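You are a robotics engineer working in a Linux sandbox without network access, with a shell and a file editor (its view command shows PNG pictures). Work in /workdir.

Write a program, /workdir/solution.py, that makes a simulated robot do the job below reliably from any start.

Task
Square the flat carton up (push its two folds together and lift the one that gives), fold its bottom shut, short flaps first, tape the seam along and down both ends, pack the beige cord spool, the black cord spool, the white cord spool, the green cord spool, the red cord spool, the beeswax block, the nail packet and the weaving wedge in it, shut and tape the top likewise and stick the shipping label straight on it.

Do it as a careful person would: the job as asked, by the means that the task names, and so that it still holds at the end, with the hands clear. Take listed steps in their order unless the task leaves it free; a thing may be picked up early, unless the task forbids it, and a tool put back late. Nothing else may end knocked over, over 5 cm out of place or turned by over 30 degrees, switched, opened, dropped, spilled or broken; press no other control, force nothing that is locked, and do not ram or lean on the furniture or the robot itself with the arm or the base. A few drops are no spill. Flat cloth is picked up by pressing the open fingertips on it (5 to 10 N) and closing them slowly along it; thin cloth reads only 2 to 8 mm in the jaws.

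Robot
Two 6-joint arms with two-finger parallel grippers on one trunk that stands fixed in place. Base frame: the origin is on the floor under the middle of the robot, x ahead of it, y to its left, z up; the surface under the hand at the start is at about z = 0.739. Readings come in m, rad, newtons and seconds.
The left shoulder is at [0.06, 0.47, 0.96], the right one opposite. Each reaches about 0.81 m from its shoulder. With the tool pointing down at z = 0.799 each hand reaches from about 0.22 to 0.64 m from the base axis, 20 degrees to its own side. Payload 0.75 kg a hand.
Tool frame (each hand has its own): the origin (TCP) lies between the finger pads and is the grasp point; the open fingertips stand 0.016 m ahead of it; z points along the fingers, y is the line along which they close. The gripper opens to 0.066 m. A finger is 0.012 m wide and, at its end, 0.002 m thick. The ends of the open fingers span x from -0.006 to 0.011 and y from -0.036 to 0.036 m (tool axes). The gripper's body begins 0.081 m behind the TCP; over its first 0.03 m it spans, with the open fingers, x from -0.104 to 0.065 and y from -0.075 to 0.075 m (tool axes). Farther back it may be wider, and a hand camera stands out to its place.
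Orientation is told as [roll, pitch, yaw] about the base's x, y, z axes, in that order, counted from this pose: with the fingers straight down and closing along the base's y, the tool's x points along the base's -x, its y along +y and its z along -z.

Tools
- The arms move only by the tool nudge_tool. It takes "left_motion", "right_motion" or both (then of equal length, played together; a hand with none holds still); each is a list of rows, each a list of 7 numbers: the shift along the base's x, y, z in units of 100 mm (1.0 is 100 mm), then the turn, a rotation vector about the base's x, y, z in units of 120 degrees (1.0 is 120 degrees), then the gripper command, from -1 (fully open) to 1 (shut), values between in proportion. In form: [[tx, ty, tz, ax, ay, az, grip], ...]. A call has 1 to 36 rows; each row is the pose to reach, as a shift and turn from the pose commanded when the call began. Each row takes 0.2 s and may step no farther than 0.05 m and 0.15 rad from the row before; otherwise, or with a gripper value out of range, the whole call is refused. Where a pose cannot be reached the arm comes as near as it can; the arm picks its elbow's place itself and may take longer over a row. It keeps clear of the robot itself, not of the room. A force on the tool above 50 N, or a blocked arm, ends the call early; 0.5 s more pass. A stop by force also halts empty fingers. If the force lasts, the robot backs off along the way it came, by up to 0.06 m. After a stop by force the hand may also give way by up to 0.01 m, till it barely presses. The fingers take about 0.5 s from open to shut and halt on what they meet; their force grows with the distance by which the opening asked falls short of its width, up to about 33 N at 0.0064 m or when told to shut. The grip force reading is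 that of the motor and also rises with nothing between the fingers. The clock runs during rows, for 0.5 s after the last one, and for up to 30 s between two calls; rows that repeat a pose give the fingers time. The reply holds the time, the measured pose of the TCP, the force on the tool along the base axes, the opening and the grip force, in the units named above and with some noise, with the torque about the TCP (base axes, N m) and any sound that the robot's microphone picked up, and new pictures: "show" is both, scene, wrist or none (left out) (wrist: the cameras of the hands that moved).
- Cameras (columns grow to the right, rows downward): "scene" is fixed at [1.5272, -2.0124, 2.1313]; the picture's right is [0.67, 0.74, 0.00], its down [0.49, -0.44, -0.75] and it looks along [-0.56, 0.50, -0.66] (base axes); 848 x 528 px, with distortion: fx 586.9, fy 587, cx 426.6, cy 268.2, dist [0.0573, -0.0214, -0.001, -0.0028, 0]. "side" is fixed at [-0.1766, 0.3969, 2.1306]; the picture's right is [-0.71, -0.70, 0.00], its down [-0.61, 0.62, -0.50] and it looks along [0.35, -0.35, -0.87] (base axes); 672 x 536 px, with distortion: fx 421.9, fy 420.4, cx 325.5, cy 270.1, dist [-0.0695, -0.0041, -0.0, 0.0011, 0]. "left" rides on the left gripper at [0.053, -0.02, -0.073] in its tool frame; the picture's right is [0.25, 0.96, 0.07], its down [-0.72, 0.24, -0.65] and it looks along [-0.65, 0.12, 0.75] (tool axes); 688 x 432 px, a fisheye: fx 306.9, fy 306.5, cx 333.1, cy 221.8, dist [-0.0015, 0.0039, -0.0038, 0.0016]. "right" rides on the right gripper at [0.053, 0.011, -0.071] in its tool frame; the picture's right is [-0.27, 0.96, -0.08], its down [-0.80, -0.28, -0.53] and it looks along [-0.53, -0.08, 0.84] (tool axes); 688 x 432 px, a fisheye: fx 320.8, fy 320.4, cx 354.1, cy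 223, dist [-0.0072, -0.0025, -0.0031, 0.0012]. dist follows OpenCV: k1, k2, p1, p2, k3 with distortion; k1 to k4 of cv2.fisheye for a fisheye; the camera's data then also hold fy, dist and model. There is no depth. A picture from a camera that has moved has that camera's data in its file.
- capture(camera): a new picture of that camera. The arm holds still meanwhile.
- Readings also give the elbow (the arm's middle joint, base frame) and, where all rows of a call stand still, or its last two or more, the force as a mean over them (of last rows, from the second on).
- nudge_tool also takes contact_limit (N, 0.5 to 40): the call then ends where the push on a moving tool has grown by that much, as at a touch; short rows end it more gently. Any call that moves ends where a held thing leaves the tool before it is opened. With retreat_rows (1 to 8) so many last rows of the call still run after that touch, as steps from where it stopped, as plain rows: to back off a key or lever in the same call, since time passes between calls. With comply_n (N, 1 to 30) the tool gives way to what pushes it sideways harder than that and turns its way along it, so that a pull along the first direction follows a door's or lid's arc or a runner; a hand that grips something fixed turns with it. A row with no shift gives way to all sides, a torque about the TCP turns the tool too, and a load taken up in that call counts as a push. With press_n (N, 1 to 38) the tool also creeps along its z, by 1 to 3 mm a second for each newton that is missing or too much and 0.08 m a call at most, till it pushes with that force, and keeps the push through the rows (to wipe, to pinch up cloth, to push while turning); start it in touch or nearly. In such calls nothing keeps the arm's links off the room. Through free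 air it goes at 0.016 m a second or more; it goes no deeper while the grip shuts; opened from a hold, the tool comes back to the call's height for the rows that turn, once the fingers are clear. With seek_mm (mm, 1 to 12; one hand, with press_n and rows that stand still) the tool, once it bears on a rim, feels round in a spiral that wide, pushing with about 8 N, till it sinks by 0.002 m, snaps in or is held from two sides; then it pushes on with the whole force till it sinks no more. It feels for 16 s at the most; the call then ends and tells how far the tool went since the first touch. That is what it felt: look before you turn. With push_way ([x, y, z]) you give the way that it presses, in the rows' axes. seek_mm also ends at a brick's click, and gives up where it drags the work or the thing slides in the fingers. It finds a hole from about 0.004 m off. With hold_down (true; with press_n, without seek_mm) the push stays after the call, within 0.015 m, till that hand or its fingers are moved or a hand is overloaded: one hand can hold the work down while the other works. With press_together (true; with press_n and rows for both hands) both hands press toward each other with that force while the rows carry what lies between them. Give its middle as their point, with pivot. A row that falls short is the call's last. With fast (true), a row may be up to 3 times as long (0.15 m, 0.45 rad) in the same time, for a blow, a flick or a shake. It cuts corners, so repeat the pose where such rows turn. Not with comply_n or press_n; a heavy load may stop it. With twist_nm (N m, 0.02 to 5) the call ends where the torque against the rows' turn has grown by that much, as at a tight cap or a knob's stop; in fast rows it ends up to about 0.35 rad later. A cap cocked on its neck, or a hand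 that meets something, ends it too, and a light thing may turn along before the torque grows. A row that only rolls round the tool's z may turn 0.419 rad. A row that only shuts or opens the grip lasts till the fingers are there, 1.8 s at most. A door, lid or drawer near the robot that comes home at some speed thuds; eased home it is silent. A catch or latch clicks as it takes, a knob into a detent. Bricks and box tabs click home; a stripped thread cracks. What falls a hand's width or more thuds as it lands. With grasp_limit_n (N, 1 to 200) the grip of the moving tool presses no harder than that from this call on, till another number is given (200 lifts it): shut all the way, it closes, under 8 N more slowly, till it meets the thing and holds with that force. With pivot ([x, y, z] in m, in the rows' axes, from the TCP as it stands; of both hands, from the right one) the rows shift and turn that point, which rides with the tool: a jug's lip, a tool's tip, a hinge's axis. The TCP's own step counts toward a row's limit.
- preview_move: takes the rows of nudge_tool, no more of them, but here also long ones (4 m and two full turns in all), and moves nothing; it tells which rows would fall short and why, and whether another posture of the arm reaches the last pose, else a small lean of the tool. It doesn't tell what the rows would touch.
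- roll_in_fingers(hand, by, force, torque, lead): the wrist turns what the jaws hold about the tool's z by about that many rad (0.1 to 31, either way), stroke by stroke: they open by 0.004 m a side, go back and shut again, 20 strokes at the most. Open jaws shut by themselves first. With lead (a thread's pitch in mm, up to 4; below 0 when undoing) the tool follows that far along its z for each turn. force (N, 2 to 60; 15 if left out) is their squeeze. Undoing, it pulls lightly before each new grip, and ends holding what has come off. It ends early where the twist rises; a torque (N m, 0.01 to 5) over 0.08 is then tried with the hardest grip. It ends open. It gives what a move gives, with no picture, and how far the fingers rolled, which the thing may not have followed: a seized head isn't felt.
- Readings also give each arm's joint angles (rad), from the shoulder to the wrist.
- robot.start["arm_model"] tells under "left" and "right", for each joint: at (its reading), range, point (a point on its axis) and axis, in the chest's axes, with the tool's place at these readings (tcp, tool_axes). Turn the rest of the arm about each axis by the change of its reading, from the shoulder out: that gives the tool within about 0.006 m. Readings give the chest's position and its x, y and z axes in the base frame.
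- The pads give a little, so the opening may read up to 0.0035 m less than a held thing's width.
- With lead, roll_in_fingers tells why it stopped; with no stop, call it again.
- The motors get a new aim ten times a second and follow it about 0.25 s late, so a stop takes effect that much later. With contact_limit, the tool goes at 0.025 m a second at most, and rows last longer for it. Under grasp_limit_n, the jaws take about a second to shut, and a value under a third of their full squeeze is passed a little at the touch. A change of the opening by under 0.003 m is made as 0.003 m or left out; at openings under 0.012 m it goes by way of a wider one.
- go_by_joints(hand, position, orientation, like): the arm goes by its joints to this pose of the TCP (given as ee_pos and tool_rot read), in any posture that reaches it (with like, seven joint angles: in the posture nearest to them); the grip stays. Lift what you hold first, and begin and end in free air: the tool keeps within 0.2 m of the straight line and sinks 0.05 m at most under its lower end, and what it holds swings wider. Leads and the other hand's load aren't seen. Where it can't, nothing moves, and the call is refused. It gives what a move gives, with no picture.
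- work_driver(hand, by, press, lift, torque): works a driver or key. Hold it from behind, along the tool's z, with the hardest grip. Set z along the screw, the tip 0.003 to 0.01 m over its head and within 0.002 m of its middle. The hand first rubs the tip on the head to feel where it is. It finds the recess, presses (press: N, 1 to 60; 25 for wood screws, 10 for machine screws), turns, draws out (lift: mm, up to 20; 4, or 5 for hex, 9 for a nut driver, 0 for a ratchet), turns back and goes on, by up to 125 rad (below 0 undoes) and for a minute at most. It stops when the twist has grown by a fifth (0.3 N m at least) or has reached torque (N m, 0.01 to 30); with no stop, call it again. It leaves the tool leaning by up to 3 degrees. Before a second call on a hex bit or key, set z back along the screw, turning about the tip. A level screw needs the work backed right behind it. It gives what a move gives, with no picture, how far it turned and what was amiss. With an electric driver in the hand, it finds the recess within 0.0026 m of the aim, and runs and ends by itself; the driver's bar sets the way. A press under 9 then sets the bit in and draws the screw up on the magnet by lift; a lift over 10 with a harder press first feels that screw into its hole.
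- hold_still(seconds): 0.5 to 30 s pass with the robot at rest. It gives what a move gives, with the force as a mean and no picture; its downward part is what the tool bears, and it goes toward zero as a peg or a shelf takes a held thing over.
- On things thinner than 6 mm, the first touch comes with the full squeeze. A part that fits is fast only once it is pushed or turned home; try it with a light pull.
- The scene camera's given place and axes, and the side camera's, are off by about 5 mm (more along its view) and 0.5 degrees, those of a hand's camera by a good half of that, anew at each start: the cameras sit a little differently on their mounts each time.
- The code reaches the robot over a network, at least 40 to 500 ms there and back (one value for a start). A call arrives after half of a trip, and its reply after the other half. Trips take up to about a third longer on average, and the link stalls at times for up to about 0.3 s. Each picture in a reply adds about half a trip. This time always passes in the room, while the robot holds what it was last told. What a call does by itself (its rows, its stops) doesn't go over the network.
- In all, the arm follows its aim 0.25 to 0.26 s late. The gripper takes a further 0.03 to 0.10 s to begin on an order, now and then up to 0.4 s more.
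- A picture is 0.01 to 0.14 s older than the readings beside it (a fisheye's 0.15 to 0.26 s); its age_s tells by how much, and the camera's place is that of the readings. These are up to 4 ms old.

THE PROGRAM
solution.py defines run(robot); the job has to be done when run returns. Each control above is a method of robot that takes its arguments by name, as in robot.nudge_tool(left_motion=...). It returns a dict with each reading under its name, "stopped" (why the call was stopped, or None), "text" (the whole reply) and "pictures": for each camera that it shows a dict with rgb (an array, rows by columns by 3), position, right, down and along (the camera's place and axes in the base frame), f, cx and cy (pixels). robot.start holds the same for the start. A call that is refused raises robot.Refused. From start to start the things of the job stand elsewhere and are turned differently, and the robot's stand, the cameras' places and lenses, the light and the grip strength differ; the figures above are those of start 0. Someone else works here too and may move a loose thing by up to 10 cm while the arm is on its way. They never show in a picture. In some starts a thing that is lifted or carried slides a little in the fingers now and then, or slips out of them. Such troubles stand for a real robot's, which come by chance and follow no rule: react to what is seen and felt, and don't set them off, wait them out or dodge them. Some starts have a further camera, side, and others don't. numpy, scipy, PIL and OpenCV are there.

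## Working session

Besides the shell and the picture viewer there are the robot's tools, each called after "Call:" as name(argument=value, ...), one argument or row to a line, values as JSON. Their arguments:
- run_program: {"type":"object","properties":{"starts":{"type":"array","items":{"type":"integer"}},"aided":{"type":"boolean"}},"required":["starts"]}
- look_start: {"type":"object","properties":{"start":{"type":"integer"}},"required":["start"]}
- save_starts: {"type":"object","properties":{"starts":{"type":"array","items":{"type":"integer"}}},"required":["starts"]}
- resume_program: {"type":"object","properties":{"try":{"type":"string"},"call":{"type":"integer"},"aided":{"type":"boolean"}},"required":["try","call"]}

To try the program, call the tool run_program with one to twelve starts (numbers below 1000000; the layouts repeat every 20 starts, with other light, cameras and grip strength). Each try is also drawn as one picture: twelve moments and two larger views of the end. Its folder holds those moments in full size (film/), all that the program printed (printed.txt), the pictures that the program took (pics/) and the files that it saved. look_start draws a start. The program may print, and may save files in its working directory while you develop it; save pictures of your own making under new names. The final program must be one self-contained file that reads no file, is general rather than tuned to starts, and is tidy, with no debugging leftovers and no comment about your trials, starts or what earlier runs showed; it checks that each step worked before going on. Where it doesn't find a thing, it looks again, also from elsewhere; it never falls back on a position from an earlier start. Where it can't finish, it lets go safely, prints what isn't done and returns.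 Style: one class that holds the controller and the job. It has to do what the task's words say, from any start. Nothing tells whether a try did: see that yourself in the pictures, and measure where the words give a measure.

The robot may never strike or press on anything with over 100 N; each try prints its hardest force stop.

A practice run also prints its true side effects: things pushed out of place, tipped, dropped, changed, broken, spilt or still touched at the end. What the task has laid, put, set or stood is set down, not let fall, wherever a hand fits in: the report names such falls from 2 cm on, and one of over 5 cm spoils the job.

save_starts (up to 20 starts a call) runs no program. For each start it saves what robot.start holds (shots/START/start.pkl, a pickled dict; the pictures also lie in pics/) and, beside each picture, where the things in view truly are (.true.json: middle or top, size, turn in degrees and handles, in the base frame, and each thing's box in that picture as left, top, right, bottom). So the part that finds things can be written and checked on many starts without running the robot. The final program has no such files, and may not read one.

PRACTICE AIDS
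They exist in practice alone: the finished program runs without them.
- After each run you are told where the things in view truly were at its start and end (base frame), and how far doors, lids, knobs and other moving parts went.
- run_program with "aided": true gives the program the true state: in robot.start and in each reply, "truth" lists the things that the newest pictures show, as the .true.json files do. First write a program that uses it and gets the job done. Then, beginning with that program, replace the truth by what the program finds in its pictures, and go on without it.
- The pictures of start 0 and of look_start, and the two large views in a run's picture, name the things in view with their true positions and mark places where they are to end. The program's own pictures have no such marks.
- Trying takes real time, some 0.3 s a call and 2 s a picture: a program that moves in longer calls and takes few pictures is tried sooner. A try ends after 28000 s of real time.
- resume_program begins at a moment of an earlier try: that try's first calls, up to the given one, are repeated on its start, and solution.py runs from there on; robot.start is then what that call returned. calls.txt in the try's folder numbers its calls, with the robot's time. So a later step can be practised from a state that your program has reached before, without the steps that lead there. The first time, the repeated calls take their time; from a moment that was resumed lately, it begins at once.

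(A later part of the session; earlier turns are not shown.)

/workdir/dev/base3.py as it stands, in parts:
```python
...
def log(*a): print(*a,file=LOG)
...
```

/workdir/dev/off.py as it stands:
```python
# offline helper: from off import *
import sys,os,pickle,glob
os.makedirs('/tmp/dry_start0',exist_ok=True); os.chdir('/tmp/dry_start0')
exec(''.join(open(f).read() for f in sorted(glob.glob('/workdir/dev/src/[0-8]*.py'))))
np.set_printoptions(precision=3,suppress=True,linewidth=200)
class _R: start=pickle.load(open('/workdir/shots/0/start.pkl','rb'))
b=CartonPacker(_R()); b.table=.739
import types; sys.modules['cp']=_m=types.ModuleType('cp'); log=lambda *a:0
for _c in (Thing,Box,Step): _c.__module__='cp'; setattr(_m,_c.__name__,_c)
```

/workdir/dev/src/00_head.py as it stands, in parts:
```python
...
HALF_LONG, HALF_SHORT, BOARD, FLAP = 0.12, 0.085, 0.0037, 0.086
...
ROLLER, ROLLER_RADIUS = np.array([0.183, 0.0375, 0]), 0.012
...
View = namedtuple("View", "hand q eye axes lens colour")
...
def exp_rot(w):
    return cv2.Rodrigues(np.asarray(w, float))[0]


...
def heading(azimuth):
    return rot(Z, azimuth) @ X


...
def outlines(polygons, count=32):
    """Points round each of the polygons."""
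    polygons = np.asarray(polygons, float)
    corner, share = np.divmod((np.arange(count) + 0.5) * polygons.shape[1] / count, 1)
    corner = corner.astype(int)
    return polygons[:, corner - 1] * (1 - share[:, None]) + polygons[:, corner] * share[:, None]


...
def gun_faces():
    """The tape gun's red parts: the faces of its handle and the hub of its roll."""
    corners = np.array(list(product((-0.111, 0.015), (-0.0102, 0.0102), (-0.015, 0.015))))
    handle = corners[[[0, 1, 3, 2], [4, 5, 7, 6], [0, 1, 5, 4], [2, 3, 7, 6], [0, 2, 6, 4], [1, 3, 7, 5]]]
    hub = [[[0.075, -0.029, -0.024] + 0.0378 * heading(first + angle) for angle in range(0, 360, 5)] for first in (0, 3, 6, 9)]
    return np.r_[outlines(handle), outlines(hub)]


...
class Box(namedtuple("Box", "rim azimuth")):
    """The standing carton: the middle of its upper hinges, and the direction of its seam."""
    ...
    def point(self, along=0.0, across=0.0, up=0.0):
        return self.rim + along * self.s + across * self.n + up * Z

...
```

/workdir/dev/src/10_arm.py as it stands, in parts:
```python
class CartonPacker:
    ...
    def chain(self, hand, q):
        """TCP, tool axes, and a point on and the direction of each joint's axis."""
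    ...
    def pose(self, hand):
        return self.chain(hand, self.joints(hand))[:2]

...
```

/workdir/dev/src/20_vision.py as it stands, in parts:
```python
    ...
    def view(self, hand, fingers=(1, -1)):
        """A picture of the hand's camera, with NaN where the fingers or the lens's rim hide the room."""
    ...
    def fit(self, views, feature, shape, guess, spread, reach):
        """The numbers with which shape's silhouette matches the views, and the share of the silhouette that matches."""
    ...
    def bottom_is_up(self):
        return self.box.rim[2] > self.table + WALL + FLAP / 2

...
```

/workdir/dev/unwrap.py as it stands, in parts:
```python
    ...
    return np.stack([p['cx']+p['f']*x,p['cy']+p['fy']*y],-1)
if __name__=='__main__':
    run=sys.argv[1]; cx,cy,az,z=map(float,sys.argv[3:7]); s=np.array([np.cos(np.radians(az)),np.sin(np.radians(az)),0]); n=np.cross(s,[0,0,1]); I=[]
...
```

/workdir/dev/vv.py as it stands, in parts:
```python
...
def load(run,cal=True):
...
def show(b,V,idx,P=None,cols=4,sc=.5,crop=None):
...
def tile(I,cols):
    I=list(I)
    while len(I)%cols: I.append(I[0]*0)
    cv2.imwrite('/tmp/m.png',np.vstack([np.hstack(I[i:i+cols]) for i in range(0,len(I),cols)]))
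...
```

```bash
cd /workdir && cat dev/base3.py dev/vv.py dev/rl.sh dev/r.sh
```

```text
import pickle, os, time, sys, copy
np.set_printoptions(precision=3,suppress=True,linewidth=200)
LOG=open('log.txt','w',buffering=1)
def log(*a): print(*a,file=LOG)
STATE={}; PICS=[]
class Link:
    def __init__(s,r,b): s.r=r; s.b=b; s.start=r.start; s.Refused=getattr(r,'Refused',Trouble)
    def __getattr__(s,name):
        def f(**k):
            b=s.b; o=getattr(s.r,name)(**k); b.n+=1
            if 'truth' in o: b.T={t['name'].replace('flat carton ',''):t for t in o['truth'] or []}
            if name=='capture':
                c=k['camera']; PICS.append((c,{k:v for k,v in b.reading.items() if k!='pictures'},o))
            else:
                b.reading=o
                for l in o['text'].split('\n'):
                    if l and not l.startswith(('left_','right_','time','chest','left joints allow','right joints allow','stops so far','heard: rip','heard: snap')): log('   TEXT #%d:'%b.n,l)
            b.keep(); return o
        return f
class B(CartonPacker):
    def __init__(s,robot):
        s.n=0; s.dry=getattr(robot,'dry',0) is True; s.st=int(os.getcwd().split('start')[-1].split('_')[0])
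        S=robot.start
        if 'arm_model' not in S:
            S['arm_model']=pickle.load(open(f'/workdir/shots/{s.st%20}/start.pkl','rb'))['arm_model']
        if 'left_joint angles' not in S: S.update({k:v for k,v in pickle.load(open(f'/workdir/shots/{s.st%20}/start.pkl','rb')).items() if k not in S})
        s.T={t['name'].replace('flat carton ',''):t for t in S.get('truth') or []}
        super().__init__(Link(robot,s))
    def calib(s):
        C=pickle.load(open('/workdir/dev/calib.pkl','rb'))[s.st]; s.offset={h:C[h][:6] for h in HANDS}; s.F=C['F']; s.table=s.F[0][2]
        s.aim={h:s.joints(h) for h in HANDS}
    def keep(s): STATE[s.n]=copy.deepcopy({k:v for k,v in s.__dict__.items() if k not in('robot','reading','dry','views','box_views')}|{'reading':{k:v for k,v in s.reading.items() if k!='pictures'}})
    def resume(s,run,n):
        d=pickle.load(open(f'/workdir/runs/{run}/state.pkl','rb'))[n]
        if 'off' in d:
            d['offset']=d.pop('off'); d['load']={h:(d['w'][h],d['com']) for h in HANDS}; d['table']=d['F'][0][2]
        s.__dict__.update(d); s.keep()
    def say(s,*hs):
        for h in hs:
            p,R=s.pose(h); log('#%d'%s.n,h[0],'t%.0f'%s.reading['time'],p+R@s.at[h],'e',(s.miss(h)*1000).round().astype(int),np.degrees(log_rot(R@s.here(h).R.T)).round(1),'F',np.round(s.reading[h+'_wrist_force']).astype(int),'gap%.0f'%(s.reading[h+'_finger_gap']*1000),'q',s.joints(h).round(1))
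    def mv(s,**k): s.move(**k); s.say(*[h for h in HANDS if h in k]); s.truth()
    def cap(s,*cs):
        for c in cs:
            if not s.dry: s.robot.capture(camera=c)
    def truth(s):
        T=s.T; c=T.get('flat carton',{}); i=T.get('inside',{})
        log('   TRUTH',c.get('tilt'),i.get('top'),i.get('yaw'),' '.join('%s=%.0f'%(n[0]+n.split()[1][0].upper(),t['now']) for n,t in T.items() if 'now' in t and abs(t['now'])>.5))
        for k,t in T.items():
            if 'tape' in k and 'gun' not in k: log('   ',t)
    def note(s,e):
        import traceback; log('TROUBLE #%d'%s.n,[(f.name,f.lineno) for f in traceback.extract_tb(e.__traceback__)][1:4],repr(e)[:200])
    def inbox(b):
        b.cap('left')
        if 'inside' not in b.T: return
        i=b.T['inside']; box=Box(np.array([*i['top'][:2],b.table]),(i['yaw']-60)%180+60)
        log('  ',i['top'][:2],i['yaw'],*['%s(%d,%d,%d;%d)'%(n[:3],*(np.array([box.s,box.n,Z])@(b.T[n]['centre']-box.rim)*1000),b.T[n]['tilt']) for n in b.packed if n in b.T])
    def tlabel(b):
        t=b.T.get('shipping label'); log('  #%d LABEL'%b.n,t and [t[k] for k in('centre','size','yaw','tilt','foot_top_z')])
    def go(b,first=0,last=99):
        for k,(name,step) in list(enumerate(b.steps()))[first:last]:
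            seen=b.seen_at==b.reading['time']; b.robot.hold_still(seconds=.5); b.seen_at=seen and b.reading['time']; log('== STEP %d %s #%d t%.0f pic%d'%(k,name,b.n,b.reading['time'],len(PICS)))
            if not b.attempt(step): break
    def tgun(s):
        g=s.T.get('red tape gun')
        if g:
            p,R=s.pose('right'); log('     true c',R.T@(g['centre']-p),'h',*[R.T@(np.array(h)-p) for h in g.get('handles',[])])
def run(robot):
    b=B(robot)
    try: exp(b); log('END',b.n)
    except Exception as e:
        import traceback; log('FAIL #%d'%b.n,[(f.name,f.lineno) for f in traceback.extract_tb(e.__traceback__)][1:],repr(e)[:300])
    finally:
        if not b.dry:
            pickle.dump(STATE,open('state.pkl','wb')); pickle.dump((PICS,[]),open('log.pkl','wb'))
            for i,(c,_,o) in enumerate(PICS): cv2.imwrite('c%02d_%s.jpg'%(i,c),o['pictures'][c]['rgb'][...,::-1])
def _dbg(s):
    T=s.T; i=T.get('inside',{}); I=lambda v:(v*1000).round().astype(int)
    log('#%d L%d'%(s.n,sys._getframe(1).f_lineno),'l',I(s.miss('left')),'r',I(s.miss('right')),T.get('flat carton',{}).get('tilt'),i.get('top'),i.get('yaw'),' '.join(sorted('%s=%.0f'%(n[0]+n.split()[1][0].upper(),t['now']) for n,t in T.items() if 'now' in t and abs(t['now'])>.5 and abs(t['now']-90)>.6)))
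B.dbg=_dbg
import types; sys.modules['cp']=_m=types.ModuleType('cp')
for _c in (Thing,Box,Step): _c.__module__='cp'; setattr(_m,_c.__name__,_c)
def _troll(s,tag=''):
    g=s.T.get('red tape gun'); i=s.T.get('inside')
    if i: s.tb=Box(np.array([*i['top'][:2],s.box.rim[2]+.0015]),(i['yaw']-60)%180+60)
    if not g or not hasattr(s,'tb'): return log('no truth')
    h,c=np.array(g['handles'][0]),np.array(g['centre']); R=s.pose('right')[1]; from scipy.optimize import least_squares as ls
    f=lambda w:np.r_[(R@exp_rot(w)@[.094,-.0152,0]-c+h)*1000,np.degrees(np.arccos(-(R@exp_rot(w))[2,2]))-g['tilt'],w[0]*100]
    w=ls(f,np.zeros(3)).x; G=R@exp_rot(w); M=np.array([s.tb.s,s.tb.n,Z]); I=lambda v:(v*1000).round().astype(int); M2=np.array([s.box.s,s.box.n,Z])
    if tag=='get': return I(M@(h+G@(ROLLER+.05*X)-s.tb.point(up=BOARD)))
    log('#%d'%s.n,tuple(map(float,tag)),'aim',I(M2@(s.here('right').point-s.box.point(up=BOARD))),'miss',I(M2@s.miss('right')),'true',I(M@(h+G@(ROLLER+.05*X)-s.tb.point(up=BOARD))),'piv,tw',np.degrees(w[1:]).round().astype(int),'tilt',g['tilt']-90,s.sounds.count('rip'),'snap'*s.sounds.count('snap'))
B.troll=_troll
# offline views: from vv import *; b,V,T=load('063_start0')
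import sys,time,json; sys.path.insert(0,'/workdir/dev')
import os; os.path.exists("/tmp/m.png") and os.remove("/tmp/m.png")
from off import *
def load(run,cal=True):
    st=int(run.split('start')[1]); L=pickle.load(open(f'/workdir/runs/{run}/log.pkl','rb'))[0]
    class R: start=pickle.load(open(f'/workdir/shots/{st%20}/start.pkl','rb'))
    b=CartonPacker(R()); b.st=st; V=[]; T={}; b.TT=[]
    for c,o,r in L:
        b.reading=o; b.robot.hold_still=lambda seconds:o; b.robot.capture=lambda camera:r; V.append(b.view(c) if c in HANDS else None); t={t['name']:t for t in r.get('truth') or []}; T.update(t); b.TT.append(t)
    b.rgb=[r['pictures'][c]['rgb'] for c,o,r in L]
    if cal:
        if run<'064': C=pickle.load(open('/workdir/dev/calib2.pkl','rb'))[st]
        else: S=pickle.load(open(f'/workdir/runs/{run}/state.pkl','rb')); C=S[max(S)]
        b.offset,b.mount,b.table=C['offset'],C['mount'],C['table']
    return b,V,T
def show(b,V,idx,P=None,cols=4,sc=.5,crop=None):
    I=[]
    for i in idx:
        im=b.rgb[i][...,::-1].copy(); im[np.isnan(V[i].colour[...,0]),0]|=96
        if crop is not None:
            c=b.project(V[i],np.array(crop[0])); M=np.array([[sc,0,crop[1]/2-sc*c[0]],[0,sc,crop[1]/2-sc*c[1]]]); im=cv2.warpAffine(im,M,(crop[1],crop[1]),flags=cv2.INTER_CUBIC)
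        else: M=np.array([[sc,0,0],[0,sc,0]]); im=cv2.resize(im,None,fx=sc,fy=sc,interpolation=cv2.INTER_AREA)
        if P is not None:
            for u,v in (b.project(V[i],P).reshape(-1,2)*sc+M[:,2]).round().astype(int):
                if 0<=u<im.shape[1] and 0<=v<im.shape[0]: im[v,u]=(0,255,0)
        cv2.putText(im,'%d:%d'%(b.st,i),(3,13),0,.45,(0,255,255),1); I.append(im)
    if cols: tile(I,cols)
    return I
def tile(I,cols):
    I=list(I)
    while len(I)%cols: I.append(I[0]*0)
    cv2.imwrite('/tmp/m.png',np.vstack([np.hstack(I[i:i+cols]) for i in range(0,len(I),cols)]))
STARTS=[0,1,2,3,4,6,7,8,11,12]
# rl.sh run a b : compact roller log between call numbers
awk -v a=$2 -v b=$3 '/^#[0-9]+ /{n=substr($1,2)+0} n>=a&&n<=b&&/aim|^gun \[|WHOLE|^tape/' /workdir/runs/$1/log.txt | sed -E 's/np.float64//g; s/\.0//g; s/[(),]//g; s/\[ +/[/g; s/aim |true |pivtw |tilt -?[0-9]+ //g; s/miss //' | tr -s ' '
# r.sh run : troubles, tapes and label of each start
date +%H:%M; for f in /workdir/runs/$1_*/log.txt; do echo $f | sed 's/.*_start//; s/.log.txt//'; grep -E 'TROUBLE|FAIL|^on |heard' $f | sed -E "s/[(),']//g; s/; the commanded.*//; s/the readings are.*//" | cut -c1-170; done; python3 /workdir/dev/tc.py "$1*" | sed -E 's/.*\]\] //' | awk '{printf "%s:%s ",$1,$NF}'; echo
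```

```bash
cd /workdir && grep -nE '^gun|STEP (3|14)|TROUBLE' runs/091_start100/log.txt | cut -c1-150; python3 - <<'E'
import pickle
L=pickle.load(open('/workdir/runs/091_start100/log.pkl','rb'))[0]
for i,(c,o,r) in enumerate(L):
    g=o['right_finger_gap']
    if .018<g<.034 and o['right_finger_force']>15: print(i,c,round(o['time']),g)
E
```

```text
43:== STEP 3 tape the bottom #169 t432 pic38
47:gun at [ 0.368 -0.426  5.68 ] 0.96
52:gun [-1. -1.  2.] [-0.  1.  0.] 0.56
83:gun [-2.  0.  0.] [ 1. -1.  1.] 0.64
163:== STEP 14 tape the top #537 t1318 pic98
167:gun at [ 0.372 -0.431  4.985] 0.96
172:gun [-3. -3.  6.] [ 3. -0. -1.] 0.5
199:TROUBLE #608 [('tape', 1178), ('tape_seam', 1155), ('lay_tape', 1124)] Trouble('the tape does not stick to the wall')
200:gun [-2. -0.  4.] [1. 3. 1.] 0.58
204:TROUBLE #644 [('tape', 1178), ('tape_seam', 1147), ('bring', 944)] Trouble('the right arm has no posture for the way from [ 0.566 -0.08   0.945]')
207:TROUBLE #667 [('tape', 1178), ('tape_seam', 1147), ('bring', 944)] Trouble('the right arm has no posture for the way from [ 0.567 -0.079  0.945]')
210:TROUBLE #690 [('tape', 1178), ('tape_seam', 1147), ('bring', 944)] Trouble('the right arm has no posture for the way from [ 0.567 -0.079  0.945]')
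46 right 539 0.0217
47 left 540 0.0217
48 right 616 0.0217
49 left 617 0.0217
106 right 1429 0.0217
107 left 1430 0.0217
108 right 1505 0.0217
109 left 1507 0.0217
```

```bash
cd /workdir && sed -n 163,203p runs/091_start100/log.txt | cut -c1-170; cat > /tmp/g1.py <<'E'
import sys; sys.path.insert(0,'/workdir/dev')
from vv import *
b,V,T=load('091_start100')
I=[]
for i,g in ((46,[-1,-1,2,0,1,0]),(106,[-3,-3,6,3,0,-1])):
    x=np.r_[np.array(g[:3])/1000,np.radians(g[3:])]
    p,R=b.chain('right',V[i].q+b.offset['right'])[:2]
    ring=np.array([[ROLLER+ROLLER_RADIUS*heading(a)+z*Z for a in np.linspace(0,360,32)] for z in(-.025,.025)])
    P=p+(np.r_[gun_faces(),ring]@exp_rot(x[3:]).T+x[:3])@R.T
    I+=show(b,V,[i,i+1],P,cols=0,sc=1)
tile(I,2)
E
python3 /tmp/g1.py
```

```text
== STEP 14 tape the top #537 t1318 pic98
box [0.384, 0.035, 147.51, 89.985, 85.9, 52.671, 86.361, 54.716] 0.92
#554 L685 l [ 0  2 -2] r [ 0  0 -1] 90 [0.386, 0.039, 0.747] -32.0 bT=51 fT=52 lT=88 rT=88
#556 L1149 l [ 0 -2  0] r [ 0  0 -1] 90 [0.387, 0.037, 0.747] -32.0 
gun at [ 0.372 -0.431  4.985] 0.96
hover [ 0.373 -0.429  4.716] 0.85
gap 0.0226
gap 0.0217 [-0.001  0.004 -0.004]
gap 0.0217
gun [-3. -3.  6.] [ 3. -0. -1.] 0.5
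#580 () aim [-166    0   40] miss [0 2 2] true [-176   -1   43] piv,tw [ 2 -1] tilt -1 0 snap
#581 (-40.0,) aim [-156    0  -30] miss [-2  2  0] true [-162   -7  -29] piv,tw [ 1 -1] tilt 1 0 
#583 (-40.0, 3.0) aim [-136    0  -29] miss [  3   0 -10] true [-138   -9  -39] piv,tw [ 1 -1] tilt 0 0 
#584 (-40.0, 5.0) aim [-133    0  -29] miss [  0   0 -10] true [-138  -11  -39] piv,tw [ 2 -1] tilt 0 0 
#585 (-40.0, 6.0) aim [-133    0  -29] miss [  1   0 -10] true [-138  -11  -40] piv,tw [ 2 -2] tilt 0 1 
#587 (-40.0, 3.0) aim [-133    0   -2] miss [  1  -2 -11] true [-139  -13  -16] piv,tw [ 2 -2] tilt 0 1 
#588 (-40.0, 5.0) aim [-132    0   -2] miss [  0  -1 -12] true [-138  -10  -15] piv,tw [ 1 -2] tilt 0 1 
#589 (-40.0, 6.0) aim [-132    0   -2] miss [  0   0 -12] true [-140  -10  -17] piv,tw [ 2 -3] tilt 0 2 
#590 (-40.0,) aim [-144    0   -2] miss [-5  0  0] true [-156   -9   -4] piv,tw [ 2 -2] tilt 1 2 
#592 (14.0,) aim [-98   0  28] miss [ 2 -2 -5] true [-100  -13   27] piv,tw [ 1 -1] tilt -3 2 
#593 (14.0, 0.0, 7.0) aim [-98   0  12] miss [ 2 -2 -6] true [-100  -14    9] piv,tw [ 2 -2] tilt -3 2 
#594 (14.0, 2.0, 10.0) aim [-50   0   6] miss [ 0 -2 -1] true [-52 -15   9] piv,tw [ 2 -1] tilt -3 2 
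#595 L1118 l [-1  1  0] r [-4  1  1] 90 [0.386, 0.037, 0.747] -32.0 
#596 (16.0, 2.0, 10.0) aim [30  0  6] miss [ 5 -3 -1] true [ 29 -15   9] piv,tw [ 2 -2] tilt -3 2 snap
#597 (20.0, 1.0, 10.0) aim [122   0   6] miss [-3  0 -1] true [114 -13   9] piv,tw [ 2 -2] tilt -3 3 snap
#598 (64.0, 0.0, 4.0) aim [104   0   6] miss [ 2 -3 -1] true [108 -17   8] piv,tw [ 2 -1] tilt -4 3 snap
EDGE -7
#599 (71.0,) aim [146   0  -7] miss [ 1  0 -2] true [149 -14  -6] piv,tw [ 2 -1] tilt -4 3 snap
#601 (71.0, -3.0) aim [136   0  -7] miss [ -1  -1 -10] true [136 -15 -14] piv,tw [ 2 -1] tilt -4 3 snap
#602 (71.0, -5.0) aim [135   0  -7] miss [ -2  -2 -10] true [137 -13 -15] piv,tw [ 2 -1] tilt -4 3 snap
#603 (71.0, -6.0) aim [135   0  -7] miss [ -3  -1 -10] true [138 -12 -18] piv,tw [2 0] tilt -4 3 snap
#604 (71.0, -6.8) aim [135   0  -7] miss [ -3  -1 -10] true [137 -15 -18] piv,tw [2 0] tilt -4 3 snap
#605 (71.0, -7.6) aim [135   0  -7] miss [ -3  -1 -10] true [137 -15 -18] piv,tw [2 0] tilt -4 3 snap
#606 (71.0, -8.5) aim [135   0  -7] miss [ -4  -1 -10] true [138 -14 -19] piv,tw [2 1] tilt -4 3 snap
#607 (71.0, -10.0) aim [135   0  -7] miss [-10  -1 -12] true [137 -14 -29] piv,tw [2 4] tilt -4 3 snap
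#608 (71.0, -11.0) aim [135   0  -7] miss [-10  -1 -15] true [136 -15 -28] piv,tw [3 5] tilt -4 3 snap
TROUBLE #608 [('tape', 1178), ('tape_seam', 1155), ('lay_tape', 1124)] Trouble('the tape does not stick to the wall')
gun [-2. -0.  4.] [1. 3. 1.] 0.58
#616 () aim [-166    0   40] miss [-5 -2  1] true [ -95 -113   45] piv,tw [3 0] tilt -2 3 snapsnap
box [0.44, 0.051, 176.539, 90.333, 89.576, 91.201, 90.675, 91.049] 0.95
#643 L685 l [1 1 0] r [ 0 -2  0] 90 [0.442, 0.056, 0.747] -3.0 
```

View /tmp/m.png

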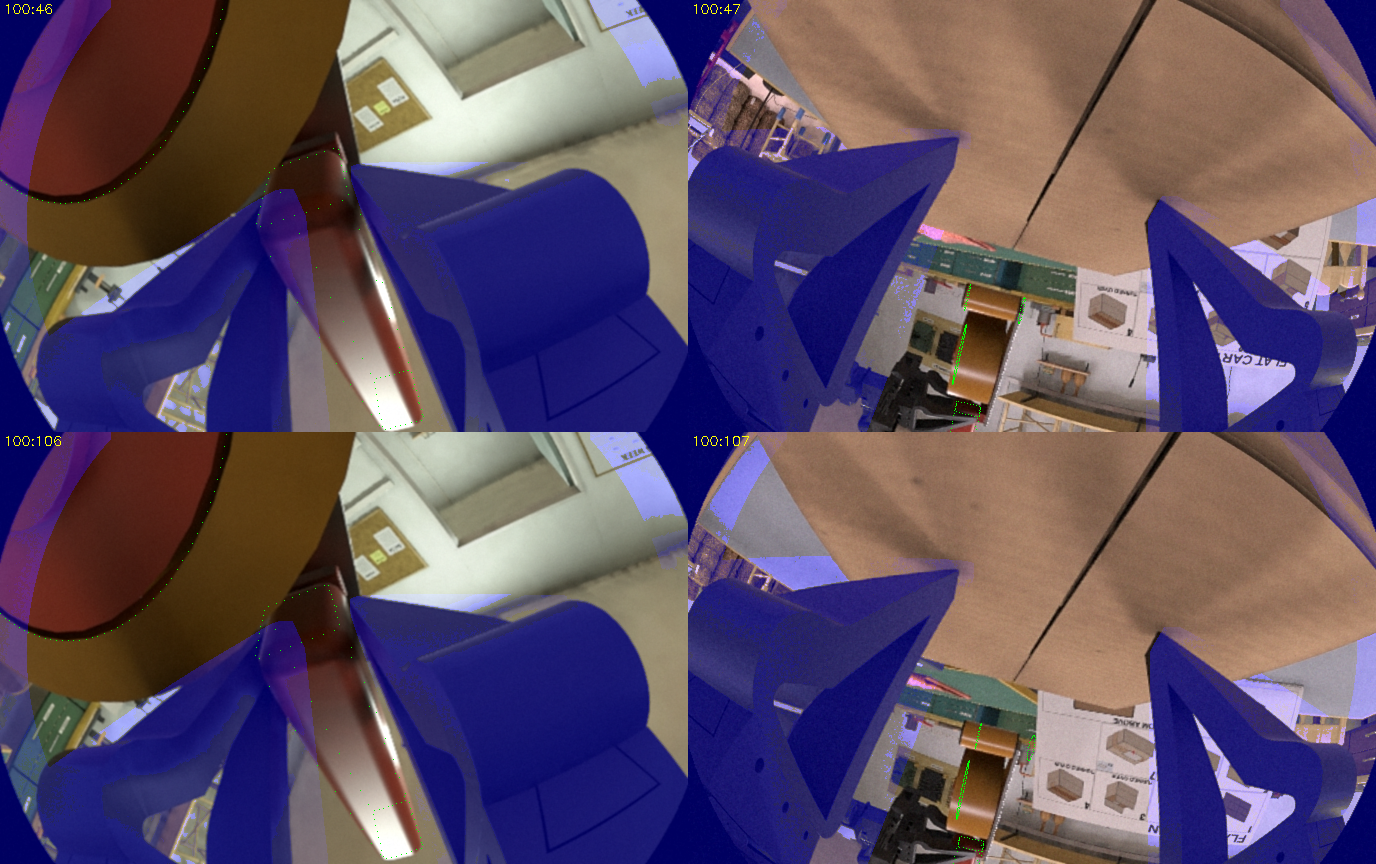

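```bash
cd /workdir && cat > dev/gd.py <<'E'
# dataset of gun_sits_well pairs -> /tmp/gd.pkl
import sys,glob,re; sys.path.insert(0,'/workdir/dev')
from vv import *
D=[]
for d in sorted(glob.glob('/workdir/runs/0[789]*_start*')):
    run=os.path.basename(d)
    if run<'077' or not os.path.exists(d+'/log.pkl'): continue
    try: L=pickle.load(open(d+'/log.pkl','rb'))[0]; S=pickle.load(open(d+'/state.pkl','rb'))
    except Exception as e: print(run,e); continue
    idx=[i for i,(c,o,r) in enumerate(L[:-1]) if c=='right' and L[i+1][0]=='left' and .018<o['right_finger_gap']<.034 and o['right_finger_force']>15 and L[i+1][1]['time']-o['time']<4]
    if not idx: continue
    st=int(re.findall(r'start(\d+)',run)[0])
    class R: start=pickle.load(open(f'/workdir/shots/{st%20}/start.pkl','rb'))
    for i in idx:
        t=L[i+1][1]['time']; ns=[n for n in S if abs(S[n]['reading']['time']-t)<1e-6]
        if not ns: continue
        n=max(ns); C=S[n]
        if C['push']['left'][2]>-10 or n+1 not in S: continue
        b=CartonPacker(R()); b.offset,b.mount=C['offset'],C['mount']; V=[]
        for c,o,r in L[i:i+2]:
            b.reading=o; b.robot.hold_still=lambda seconds:o; b.robot.capture=lambda camera:r; V.append(tuple(b.view(c,fingers=() if c=='right' else (1,-1))))
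        lines=open(d+'/log.txt').read().split('\n')
        tr=[]
        for l in lines:
            m=re.match(r'#(\d+) \((.*)\) aim \[(.*?)\].*true \[(.*?)\]',l)
            if m and n<=int(m[1])<n+40: tr.append((int(m[1])-n,m[2],np.array(m[3].split(),int),np.array(m[4].split(),int)))
        D.append(dict(run=run,n=n,V=V,rgb=[r['pictures'][c]['rgb'] for c,o,r in L[i:i+2]],S={k:C[k] for k in('offset','mount','table','reading')},box=tuple(C['box']),gun=S[n+1]['gun'],tr=tr))
pickle.dump(D,open('/tmp/gd.pkl','wb')); print(len(D))
E
python3 dev/gd.py; cat dev/off.py | head -20
```

```text
76
# offline helper: from off import *
import sys,os,pickle,glob
os.makedirs('/tmp/dry_start0',exist_ok=True); os.chdir('/tmp/dry_start0')
exec(''.join(open(f).read() for f in sorted(glob.glob('/workdir/dev/src/[0-8]*.py'))))
np.set_printoptions(precision=3,suppress=True,linewidth=200)
class _R: start=pickle.load(open('/workdir/shots/0/start.pkl','rb'))
b=CartonPacker(_R()); b.table=.739
import types; sys.modules['cp']=_m=types.ModuleType('cp'); log=lambda *a:0
for _c in (Thing,Box,Step): _c.__module__='cp'; setattr(_m,_c.__name__,_c)
```

```bash
cd /workdir && cat > dev/ge.py <<'E'
import sys; sys.path.insert(0,'/workdir/dev')
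from vv import *
D=pickle.load(open('/tmp/gd.pkl','rb'))
def use(d):
    b.__dict__.update(d['S']); b.box=Box(*d['box']); b.rgb=d['rgb']; b.st=int(d['run'].split('start')[1].split('_')[0]); return [View(*v) for v in d['V']]
def across(d):
    t=[t for t in d['tr'] if t[2][0] in(-50,30) and abs(t[2][2])<20]
    return np.mean([x[3][1] for x in t[:2]]) if t else np.nan
if __name__=='__main__':
    I=[]; seen=set()
    for d in D[::-1]:
        V=use(d); x=d['gun']; p,R=b.pose('right'); key=(b.st,b.bottom_is_up())
        if key in seen or np.isnan(across(d)): continue
        seen.add(key)
        ring=np.array([[ROLLER+ROLLER_RADIUS*heading(a)+z*Z for a in np.linspace(0,360,32)] for z in(-.025,.025)])
        P=p+(np.r_[gun_faces()[6:7],ring]@exp_rot(x[3:]).T+x[:3])@R.T
        P=np.r_[P,[[b.box.point(a,0,BOARD) for a in np.linspace(-.124,0,32)]]]
        im=show(b,V,[1],P,cols=0,sc=1.2,crop=(b.box.point(-.166,0,.055),200))[0]; cv2.putText(im,'%d'%across(d),(160,15),0,.5,(255,255,255),2); I.append(im)
    print(len(I)); tile(I[:35],7)
E
python3 dev/ge.py
```

```text
34
```

View /tmp/m.png

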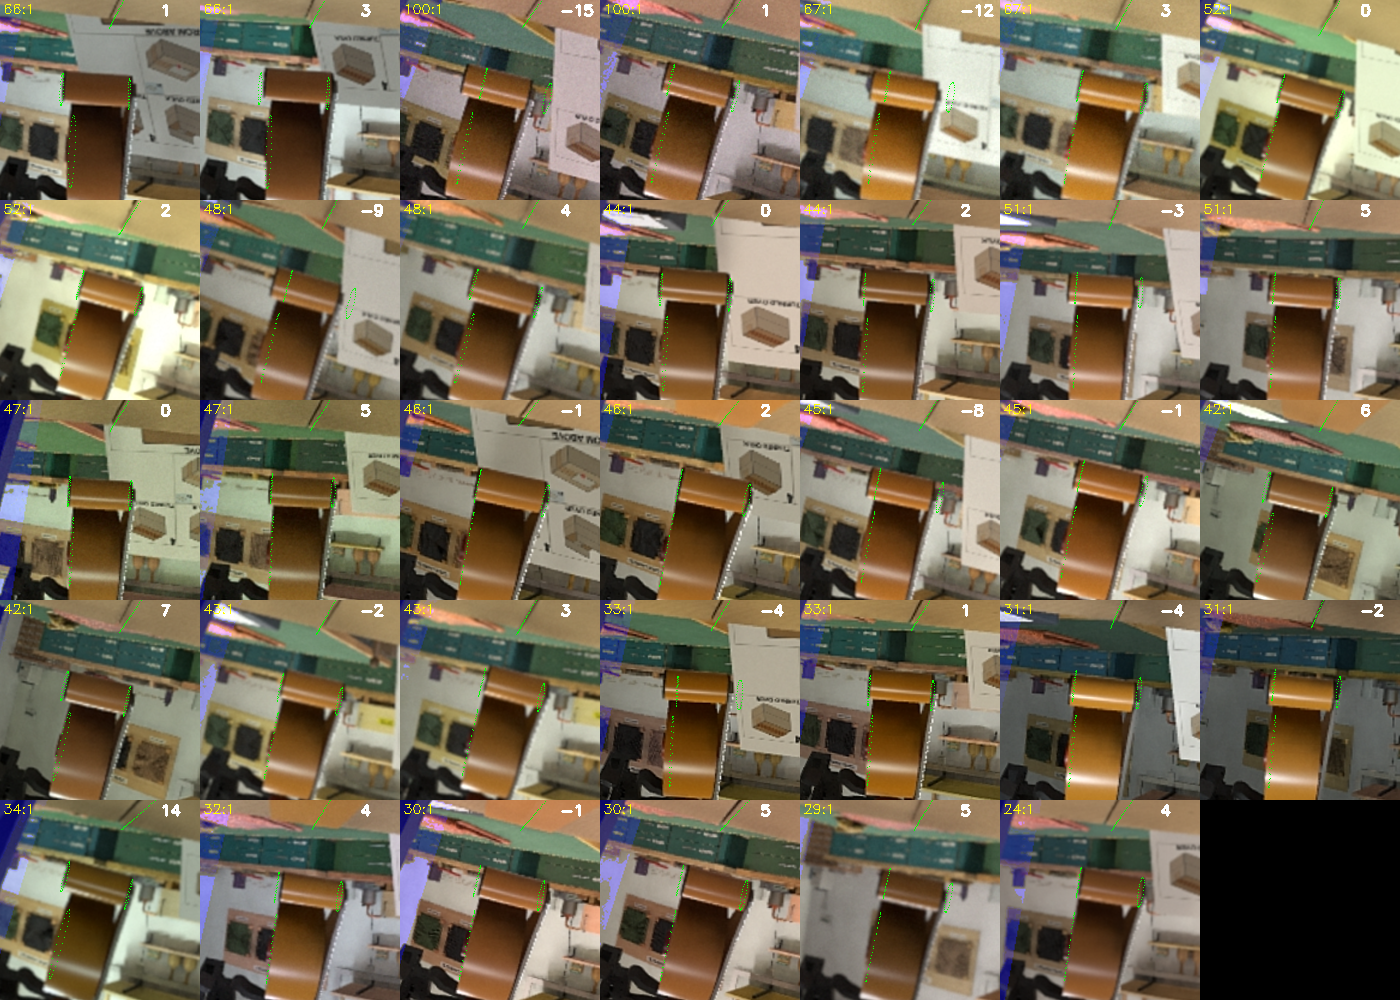

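```bash
cd /workdir && cat > /tmp/g2.py <<'E'
import sys; sys.path.insert(0,'/workdir/dev')
from ge import *
def tape_faces():
    return outlines([[centre + radius * heading(angle + turn) + z * Z for turn, z in ((0, -0.0245), (0, 0.0245), (30, 0.0245), (30, -0.0245))]
                     for centre, radius in ((ROLLER, ROLLER_RADIUS), (np.array([0.075,-0.029,0]), 0.056)) for angle in range(0, 360, 30)])
I=[];out=[]
for d in D[::-1]:
    V=use(d); x=d['gun']; p,R=b.pose('right')
    if np.isnan(across(d)): continue
    f=lambda x:p+(tape_faces()@exp_rot(x[3:]).T+x[:3])@R.T
    y,m=b.fit(V[1:],warmth,f,x,[.001,.001,.002,.01,.06,.01],20)
    rl=lambda x:(p+R@(exp_rot(x[3:])@ROLLER+x[:3])-b.box.rim)@np.array([b.box.s,b.box.n,Z]).T*1000
    dd=rl(y)-rl(x)
    out.append((b.bottom_is_up(),across(d),across(d)-dd[1],m,dd[2]))
    print(d['run'][:3],b.st,'B' if b.bottom_is_up() else 'T',int(across(d)),'->',int(round(across(d)-dd[1])),'m%.2f'%m,end=' | ')
out=np.array(out); print()
for k in(1,0): o=out[out[:,0]==k]; print(k,o[:,1:].mean(0),o[:,1:].std(0))
E
python3 /tmp/g2.py
```

```text
091 66 T 1 -> -1 m0.87 | 091 66 B 3 -> 0 m0.78 | 091 100 T -15 -> 0 m0.78 | 091 100 B 1 -> 6 m0.75 | 089 67 T -12 -> 0 m0.84 | 089 67 B 3 -> 4 m0.88 | 089 52 T 0 -> 1 m0.81 | 089 52 B 2 -> 1 m0.76 | 089 48 T -9 -> 2 m0.86 | 089 48 B 4 -> 6 m0.88 | 089 44 T 0 -> 1 m0.68 | 089 44 B 2 -> 6 m0.70 | 088 51 T -3 -> 3 m0.83 | 088 51 B 5 -> 9 m0.82 | 088 48 B 4 -> 6 m0.86 | 088 47 T 0 -> 1 m0.91 | 088 47 B 5 -> 6 m0.80 | 088 46 T -1 -> 1 m0.90 | 088 46 B 2 -> 3 m0.91 | 088 46 B 4 -> 7 m0.87 | 088 46 B 1 -> 0 m0.90 | 088 46 B 4 -> 5 m0.89 | 087 47 B 3 -> 4 m0.89 | 087 46 T -8 -> -7 m0.88 | 087 46 T -6 -> -6 m0.87 | 087 46 T -8 -> -5 m0.88 | 087 46 T -6 -> -3 m0.86 | 087 46 B 3 -> 4 m0.89 | 087 45 T -8 ->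 -2 m0.79 | 087 45 B -1 -> 3 m0.82 | 087 42 T 6 -> 3 m0.77 | 087 42 T 5 -> 3 m0.83 | 087 42 T 5 -> 2 m0.84 | 087 42 T 2 -> 0 m0.82 | 087 42 B 7 -> 5 m0.87 | 085 43 T -2 -> -4 m0.76 | 085 43 B 3 -> 0 m0.80 | 084 43 B 6 -> 3 m0.80 | 084 43 B 5 -> 3 m0.81 | 084 43 B 6 -> 5 m0.79 | 084 43 B 5 -> 4 m0.79 | 084 33 T -4 -> 6 m0.72 | 084 33 B 1 -> 2 m0.74 | 084 31 T -4 -> -1 m0.89 | 084 31 B -2 -> 2 m0.90 | 080 34 B 14 -> 13 m0.71 | 080 33 T 5 -> 6 m0.89 | 080 33 T 6 -> 8 m0.90 | 080 33 B 9 -> 11 m0.81 | 080 32 B 4 -> 1 m0.85 | 080 32 B 1 -> 3 m0.81 | 079 30 T -1 -> -5 m0.80 | 079 30 T 1 -> -3 m0.83 | 079 30 T 7 -> 4 m0.77 | 079 30 T -1 -> 1 m0.79 | 079 30 B 5 -> 2 m0.79 | 079 29 B 5 -> 11 m0.73 | 077 24 B 4 -> 3 m0.82 | 
1 [ 4.048  4.477  0.82  -0.897] [2.891 3.204 0.059 1.077]
0 [-1.907  0.185  0.828 -1.163] [5.893 3.628 0.056 1.26 ]
```

```bash
cd /workdir && cat >> /tmp/g2.py <<'E'
E
python3 - <<'E'
s=open('/tmp/g2.py').read()
s=s.replace("    print(d['run'][:3]","    if d['run']>'084': print(d['run'][:3],b.st,'B' if b.bottom_is_up() else 'T',' '.join('%d'%round(t[3][1]-dd[1]*(k>0)) for k,t in enumerate(d['tr']) if t[0]<32 and (t[1] or k==0)))\n    #").replace("for k in(1,0)","#")
open('/tmp/g3.py','w').write(s)
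E
python3 /tmp/g3.py | sort -k3,3 -s
```

```text
091 66 B 4 4 6 4 5 7 7 6 5 5 3 -1 2 3 -3 1 2 0 -1 1 3 0 1 3 0
091 100 B 1 7 5 5 6 10 9 7 5 8 4 5 8 8 8 11 12 12 11 10 10 11 11 10 11 9
089 67 B 14 6 7 6 5 5 5 3 4 2 3 5 5 4 2 5 4 5 5 5 6 5 4 3
089 52 B 9 0 2 1 3 1 4 3 2 4 4 2 4 2 1 1 2 -1 4 2 3 2 2 5 3 2 3
089 48 B 4 7 7 6 4 6 7 5 5 4 6 6 6 6 8 7 7 8 7 6 7 7 9 9
089 44 B 0 8 9 6 6 7 9 9 7 6 6 3 8 11 4 5 7 4 3 5 5 3 5 4 6 6
088 51 B 9 12 11 10 11 12 11 10 9 10 8 7 5 5 6 7 5 6 6 6 6 6 5
088 48 B 8 5 9 6 8 6 8 5 7 5 6 7 8 7 6 7 9 7 6 7 7 8 7
088 47 B 7 6 9 8 8 10 10 10 7 5 4 5 7 5 4 3 5 4 7 5 7 6 6 9 9 6
088 46 B 12 3 6 5 6 8 6 8 9 11 7 8 7 3 2 2 0 3 2 3 3 3 5 4 2 3 3
088 46 B 11 4 7 5 7 7 9 9 9 6 7 7 4 9 9 7 9 10 9 13 13 12 12 10 9 5
088 46 B 8 1 4 4 3 5 6 3 4 5 5 6 3 4 3 -2 3 3 3 6 5 6 6 7 7 6 7
088 46 B 12 5 6 7 6 8 7 9 8 8 10 8 9 10 5 5 7 7 8 5 7 7 6 7 9 6 4
087 47 B 7 7 7 8 6 7 7 7 4 3 4 5 2 4 3 4 3 2 4 3 5 7 6
087 46 B 14 6 8 6 7 7 8 8 8 7 6 4 3 -5 -1 1 4 6 3 5 -1 -2 -2 -2 -2 -2 -1
087 45 B 5 3 5 2 3 4 4 6 2 1 1 4 3 0 2 3 6 4 3 4 4 2 4 1
087 42 B 2 3 7 5 5 5 5 5 3 2 1 9 8 8 7 8 4 4 3 2 3 3 3 3 3
085 43 B 12 2 4 4 4 3 4 2 -2 3 3 3 3 2 -1 -1 -2 1 2 1 1 1 2
084 43 B 16 5 8 9 9 11 10 11 9 5 2 6 5 5 6 6 8 11 6 8 8 6 8 8
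084 43 B 20 3 5 6 5 7 7 7 5 5 3 3 5 2 5 6 6 8 11 11 7 7 7 7 5 6
084 43 B 18 9 9 8 9 9 9 9 8 6 4 5 6 6 8 8 10 11 11 10 11 10 9 10 11
084 43 B 12 1 3 3 4 5 2 7 5 2 6 7 7 7 9 9 11 13 10 9 11 10 8 11
084 33 B 3 5 4 3 3 4 3 5 3 3 1 2 4 5 5 4 5 5 5 5 6 6 6 4
084 31 B 4 4 7 5 5 4 5 5 2 1 1 3 4 3 6 5 4 6 8 5 5 4 5
091 66 T -2 1 1 0 -1 1 2 1 -1 -1 -2 0 0 -2 0 -1 -3 -1 -2 -2 -3 -3 -3 -1
091 100 T -1 8 6 4 4 2 5 5 6 2 1 0 0 2 -2 1 0 2 3 0 0 1 1 0
089 67 T 1 2 2 2 1 2 -1 0 1 0 -1 4 0 2 2 1 3 1 1 0 1 0 3
089 52 T 7 1 3 2 2 1 3 0 3 2 5 3 4 1 1 1 0 3 0 2 2 3 1 0 0 1
089 48 T 5 4 3 2 3 3 3 2 0 3 0 5 3 5 4 4 2 3 4 4 3 3 1 4
089 44 T -3 2 4 3 4 3 2 2 4 2 1 2 1 0 -1 2 0 -1 -1 -1 0 -1 -1 2 2 0
088 51 T 4 4 4 5 6 4 5 4 2 2 3 3 3 1 5 4 4 4 4 2 3 5 5 6 5
088 47 T 4 4 5 4 1 2 2 3 2 -1 1 0 3 -3 1 0 0 1 2 1 0 1 3 1
088 46 T 9 4 4 3 3 2 0 3 2 0 1 1 1 1 -1 1 1 1 2 2 3 2 3 1 1 2
087 46 T 9 2 1 2 2 -2 5 0 1 -1 -13 -14 -12 -13 -11 -12 -11 -15 -14 -14 -12 -13 -13 -17
087 46 T 11 3 3 3 4 1 5 1 0 -2 -10 -12 -14 -13 -13 -13 -12 -17 -13 -12 -13 -12 -14 -14
087 46 T 5 0 1 1 2 -1 0 0 0 -1 -1 -8 -8 -9 -10 -8 -9 -10 -12 -12 -15
087 46 T 13 4 4 3 3 1 3 4 3 2 1 -8 -7 -10 -9 -6 -7 -9 -9 -7 -6 -8 -7 -9 -11
087 45 T 0 4 3 2 3 1 0 1 2 1 0 -4 -3 -3 -1 -1 1 0 1 -1 2 2 2 2
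087 42 T 4 6 6 6 5 2 3 3 1 2 4 2 2 2 4 4 6 5 5 6
087 42 T 6 7 5 5 4 4 3 1 2 3 2 0 3 7 4 6 6 6 5
087 42 T 2 6 4 5 2 3 1 1 2 1 2 2 0 1 6 6 8 6 6
087 42 T 1 5 4 4 3 2 3 2 -1 0 1 -1 0 0 3 0 5 4 6 6
085 43 T 6 1 -3 -1 0 -2 -3 0 -1 -3 -4 -3 -1 -2 -3 -2 -3 -2 -2 -1 -4 -4 -3 -1
084 33 T -1 2 1 0 2 -1 0 2 11 11 8 4 9 3 4 7 7 7 6 6 6 4 5
084 31 T 1 2 0 -1 -1 0 0 -2 -5 -2 -1 -2 -2 0 1 1 3 0 0 0 2 1
```

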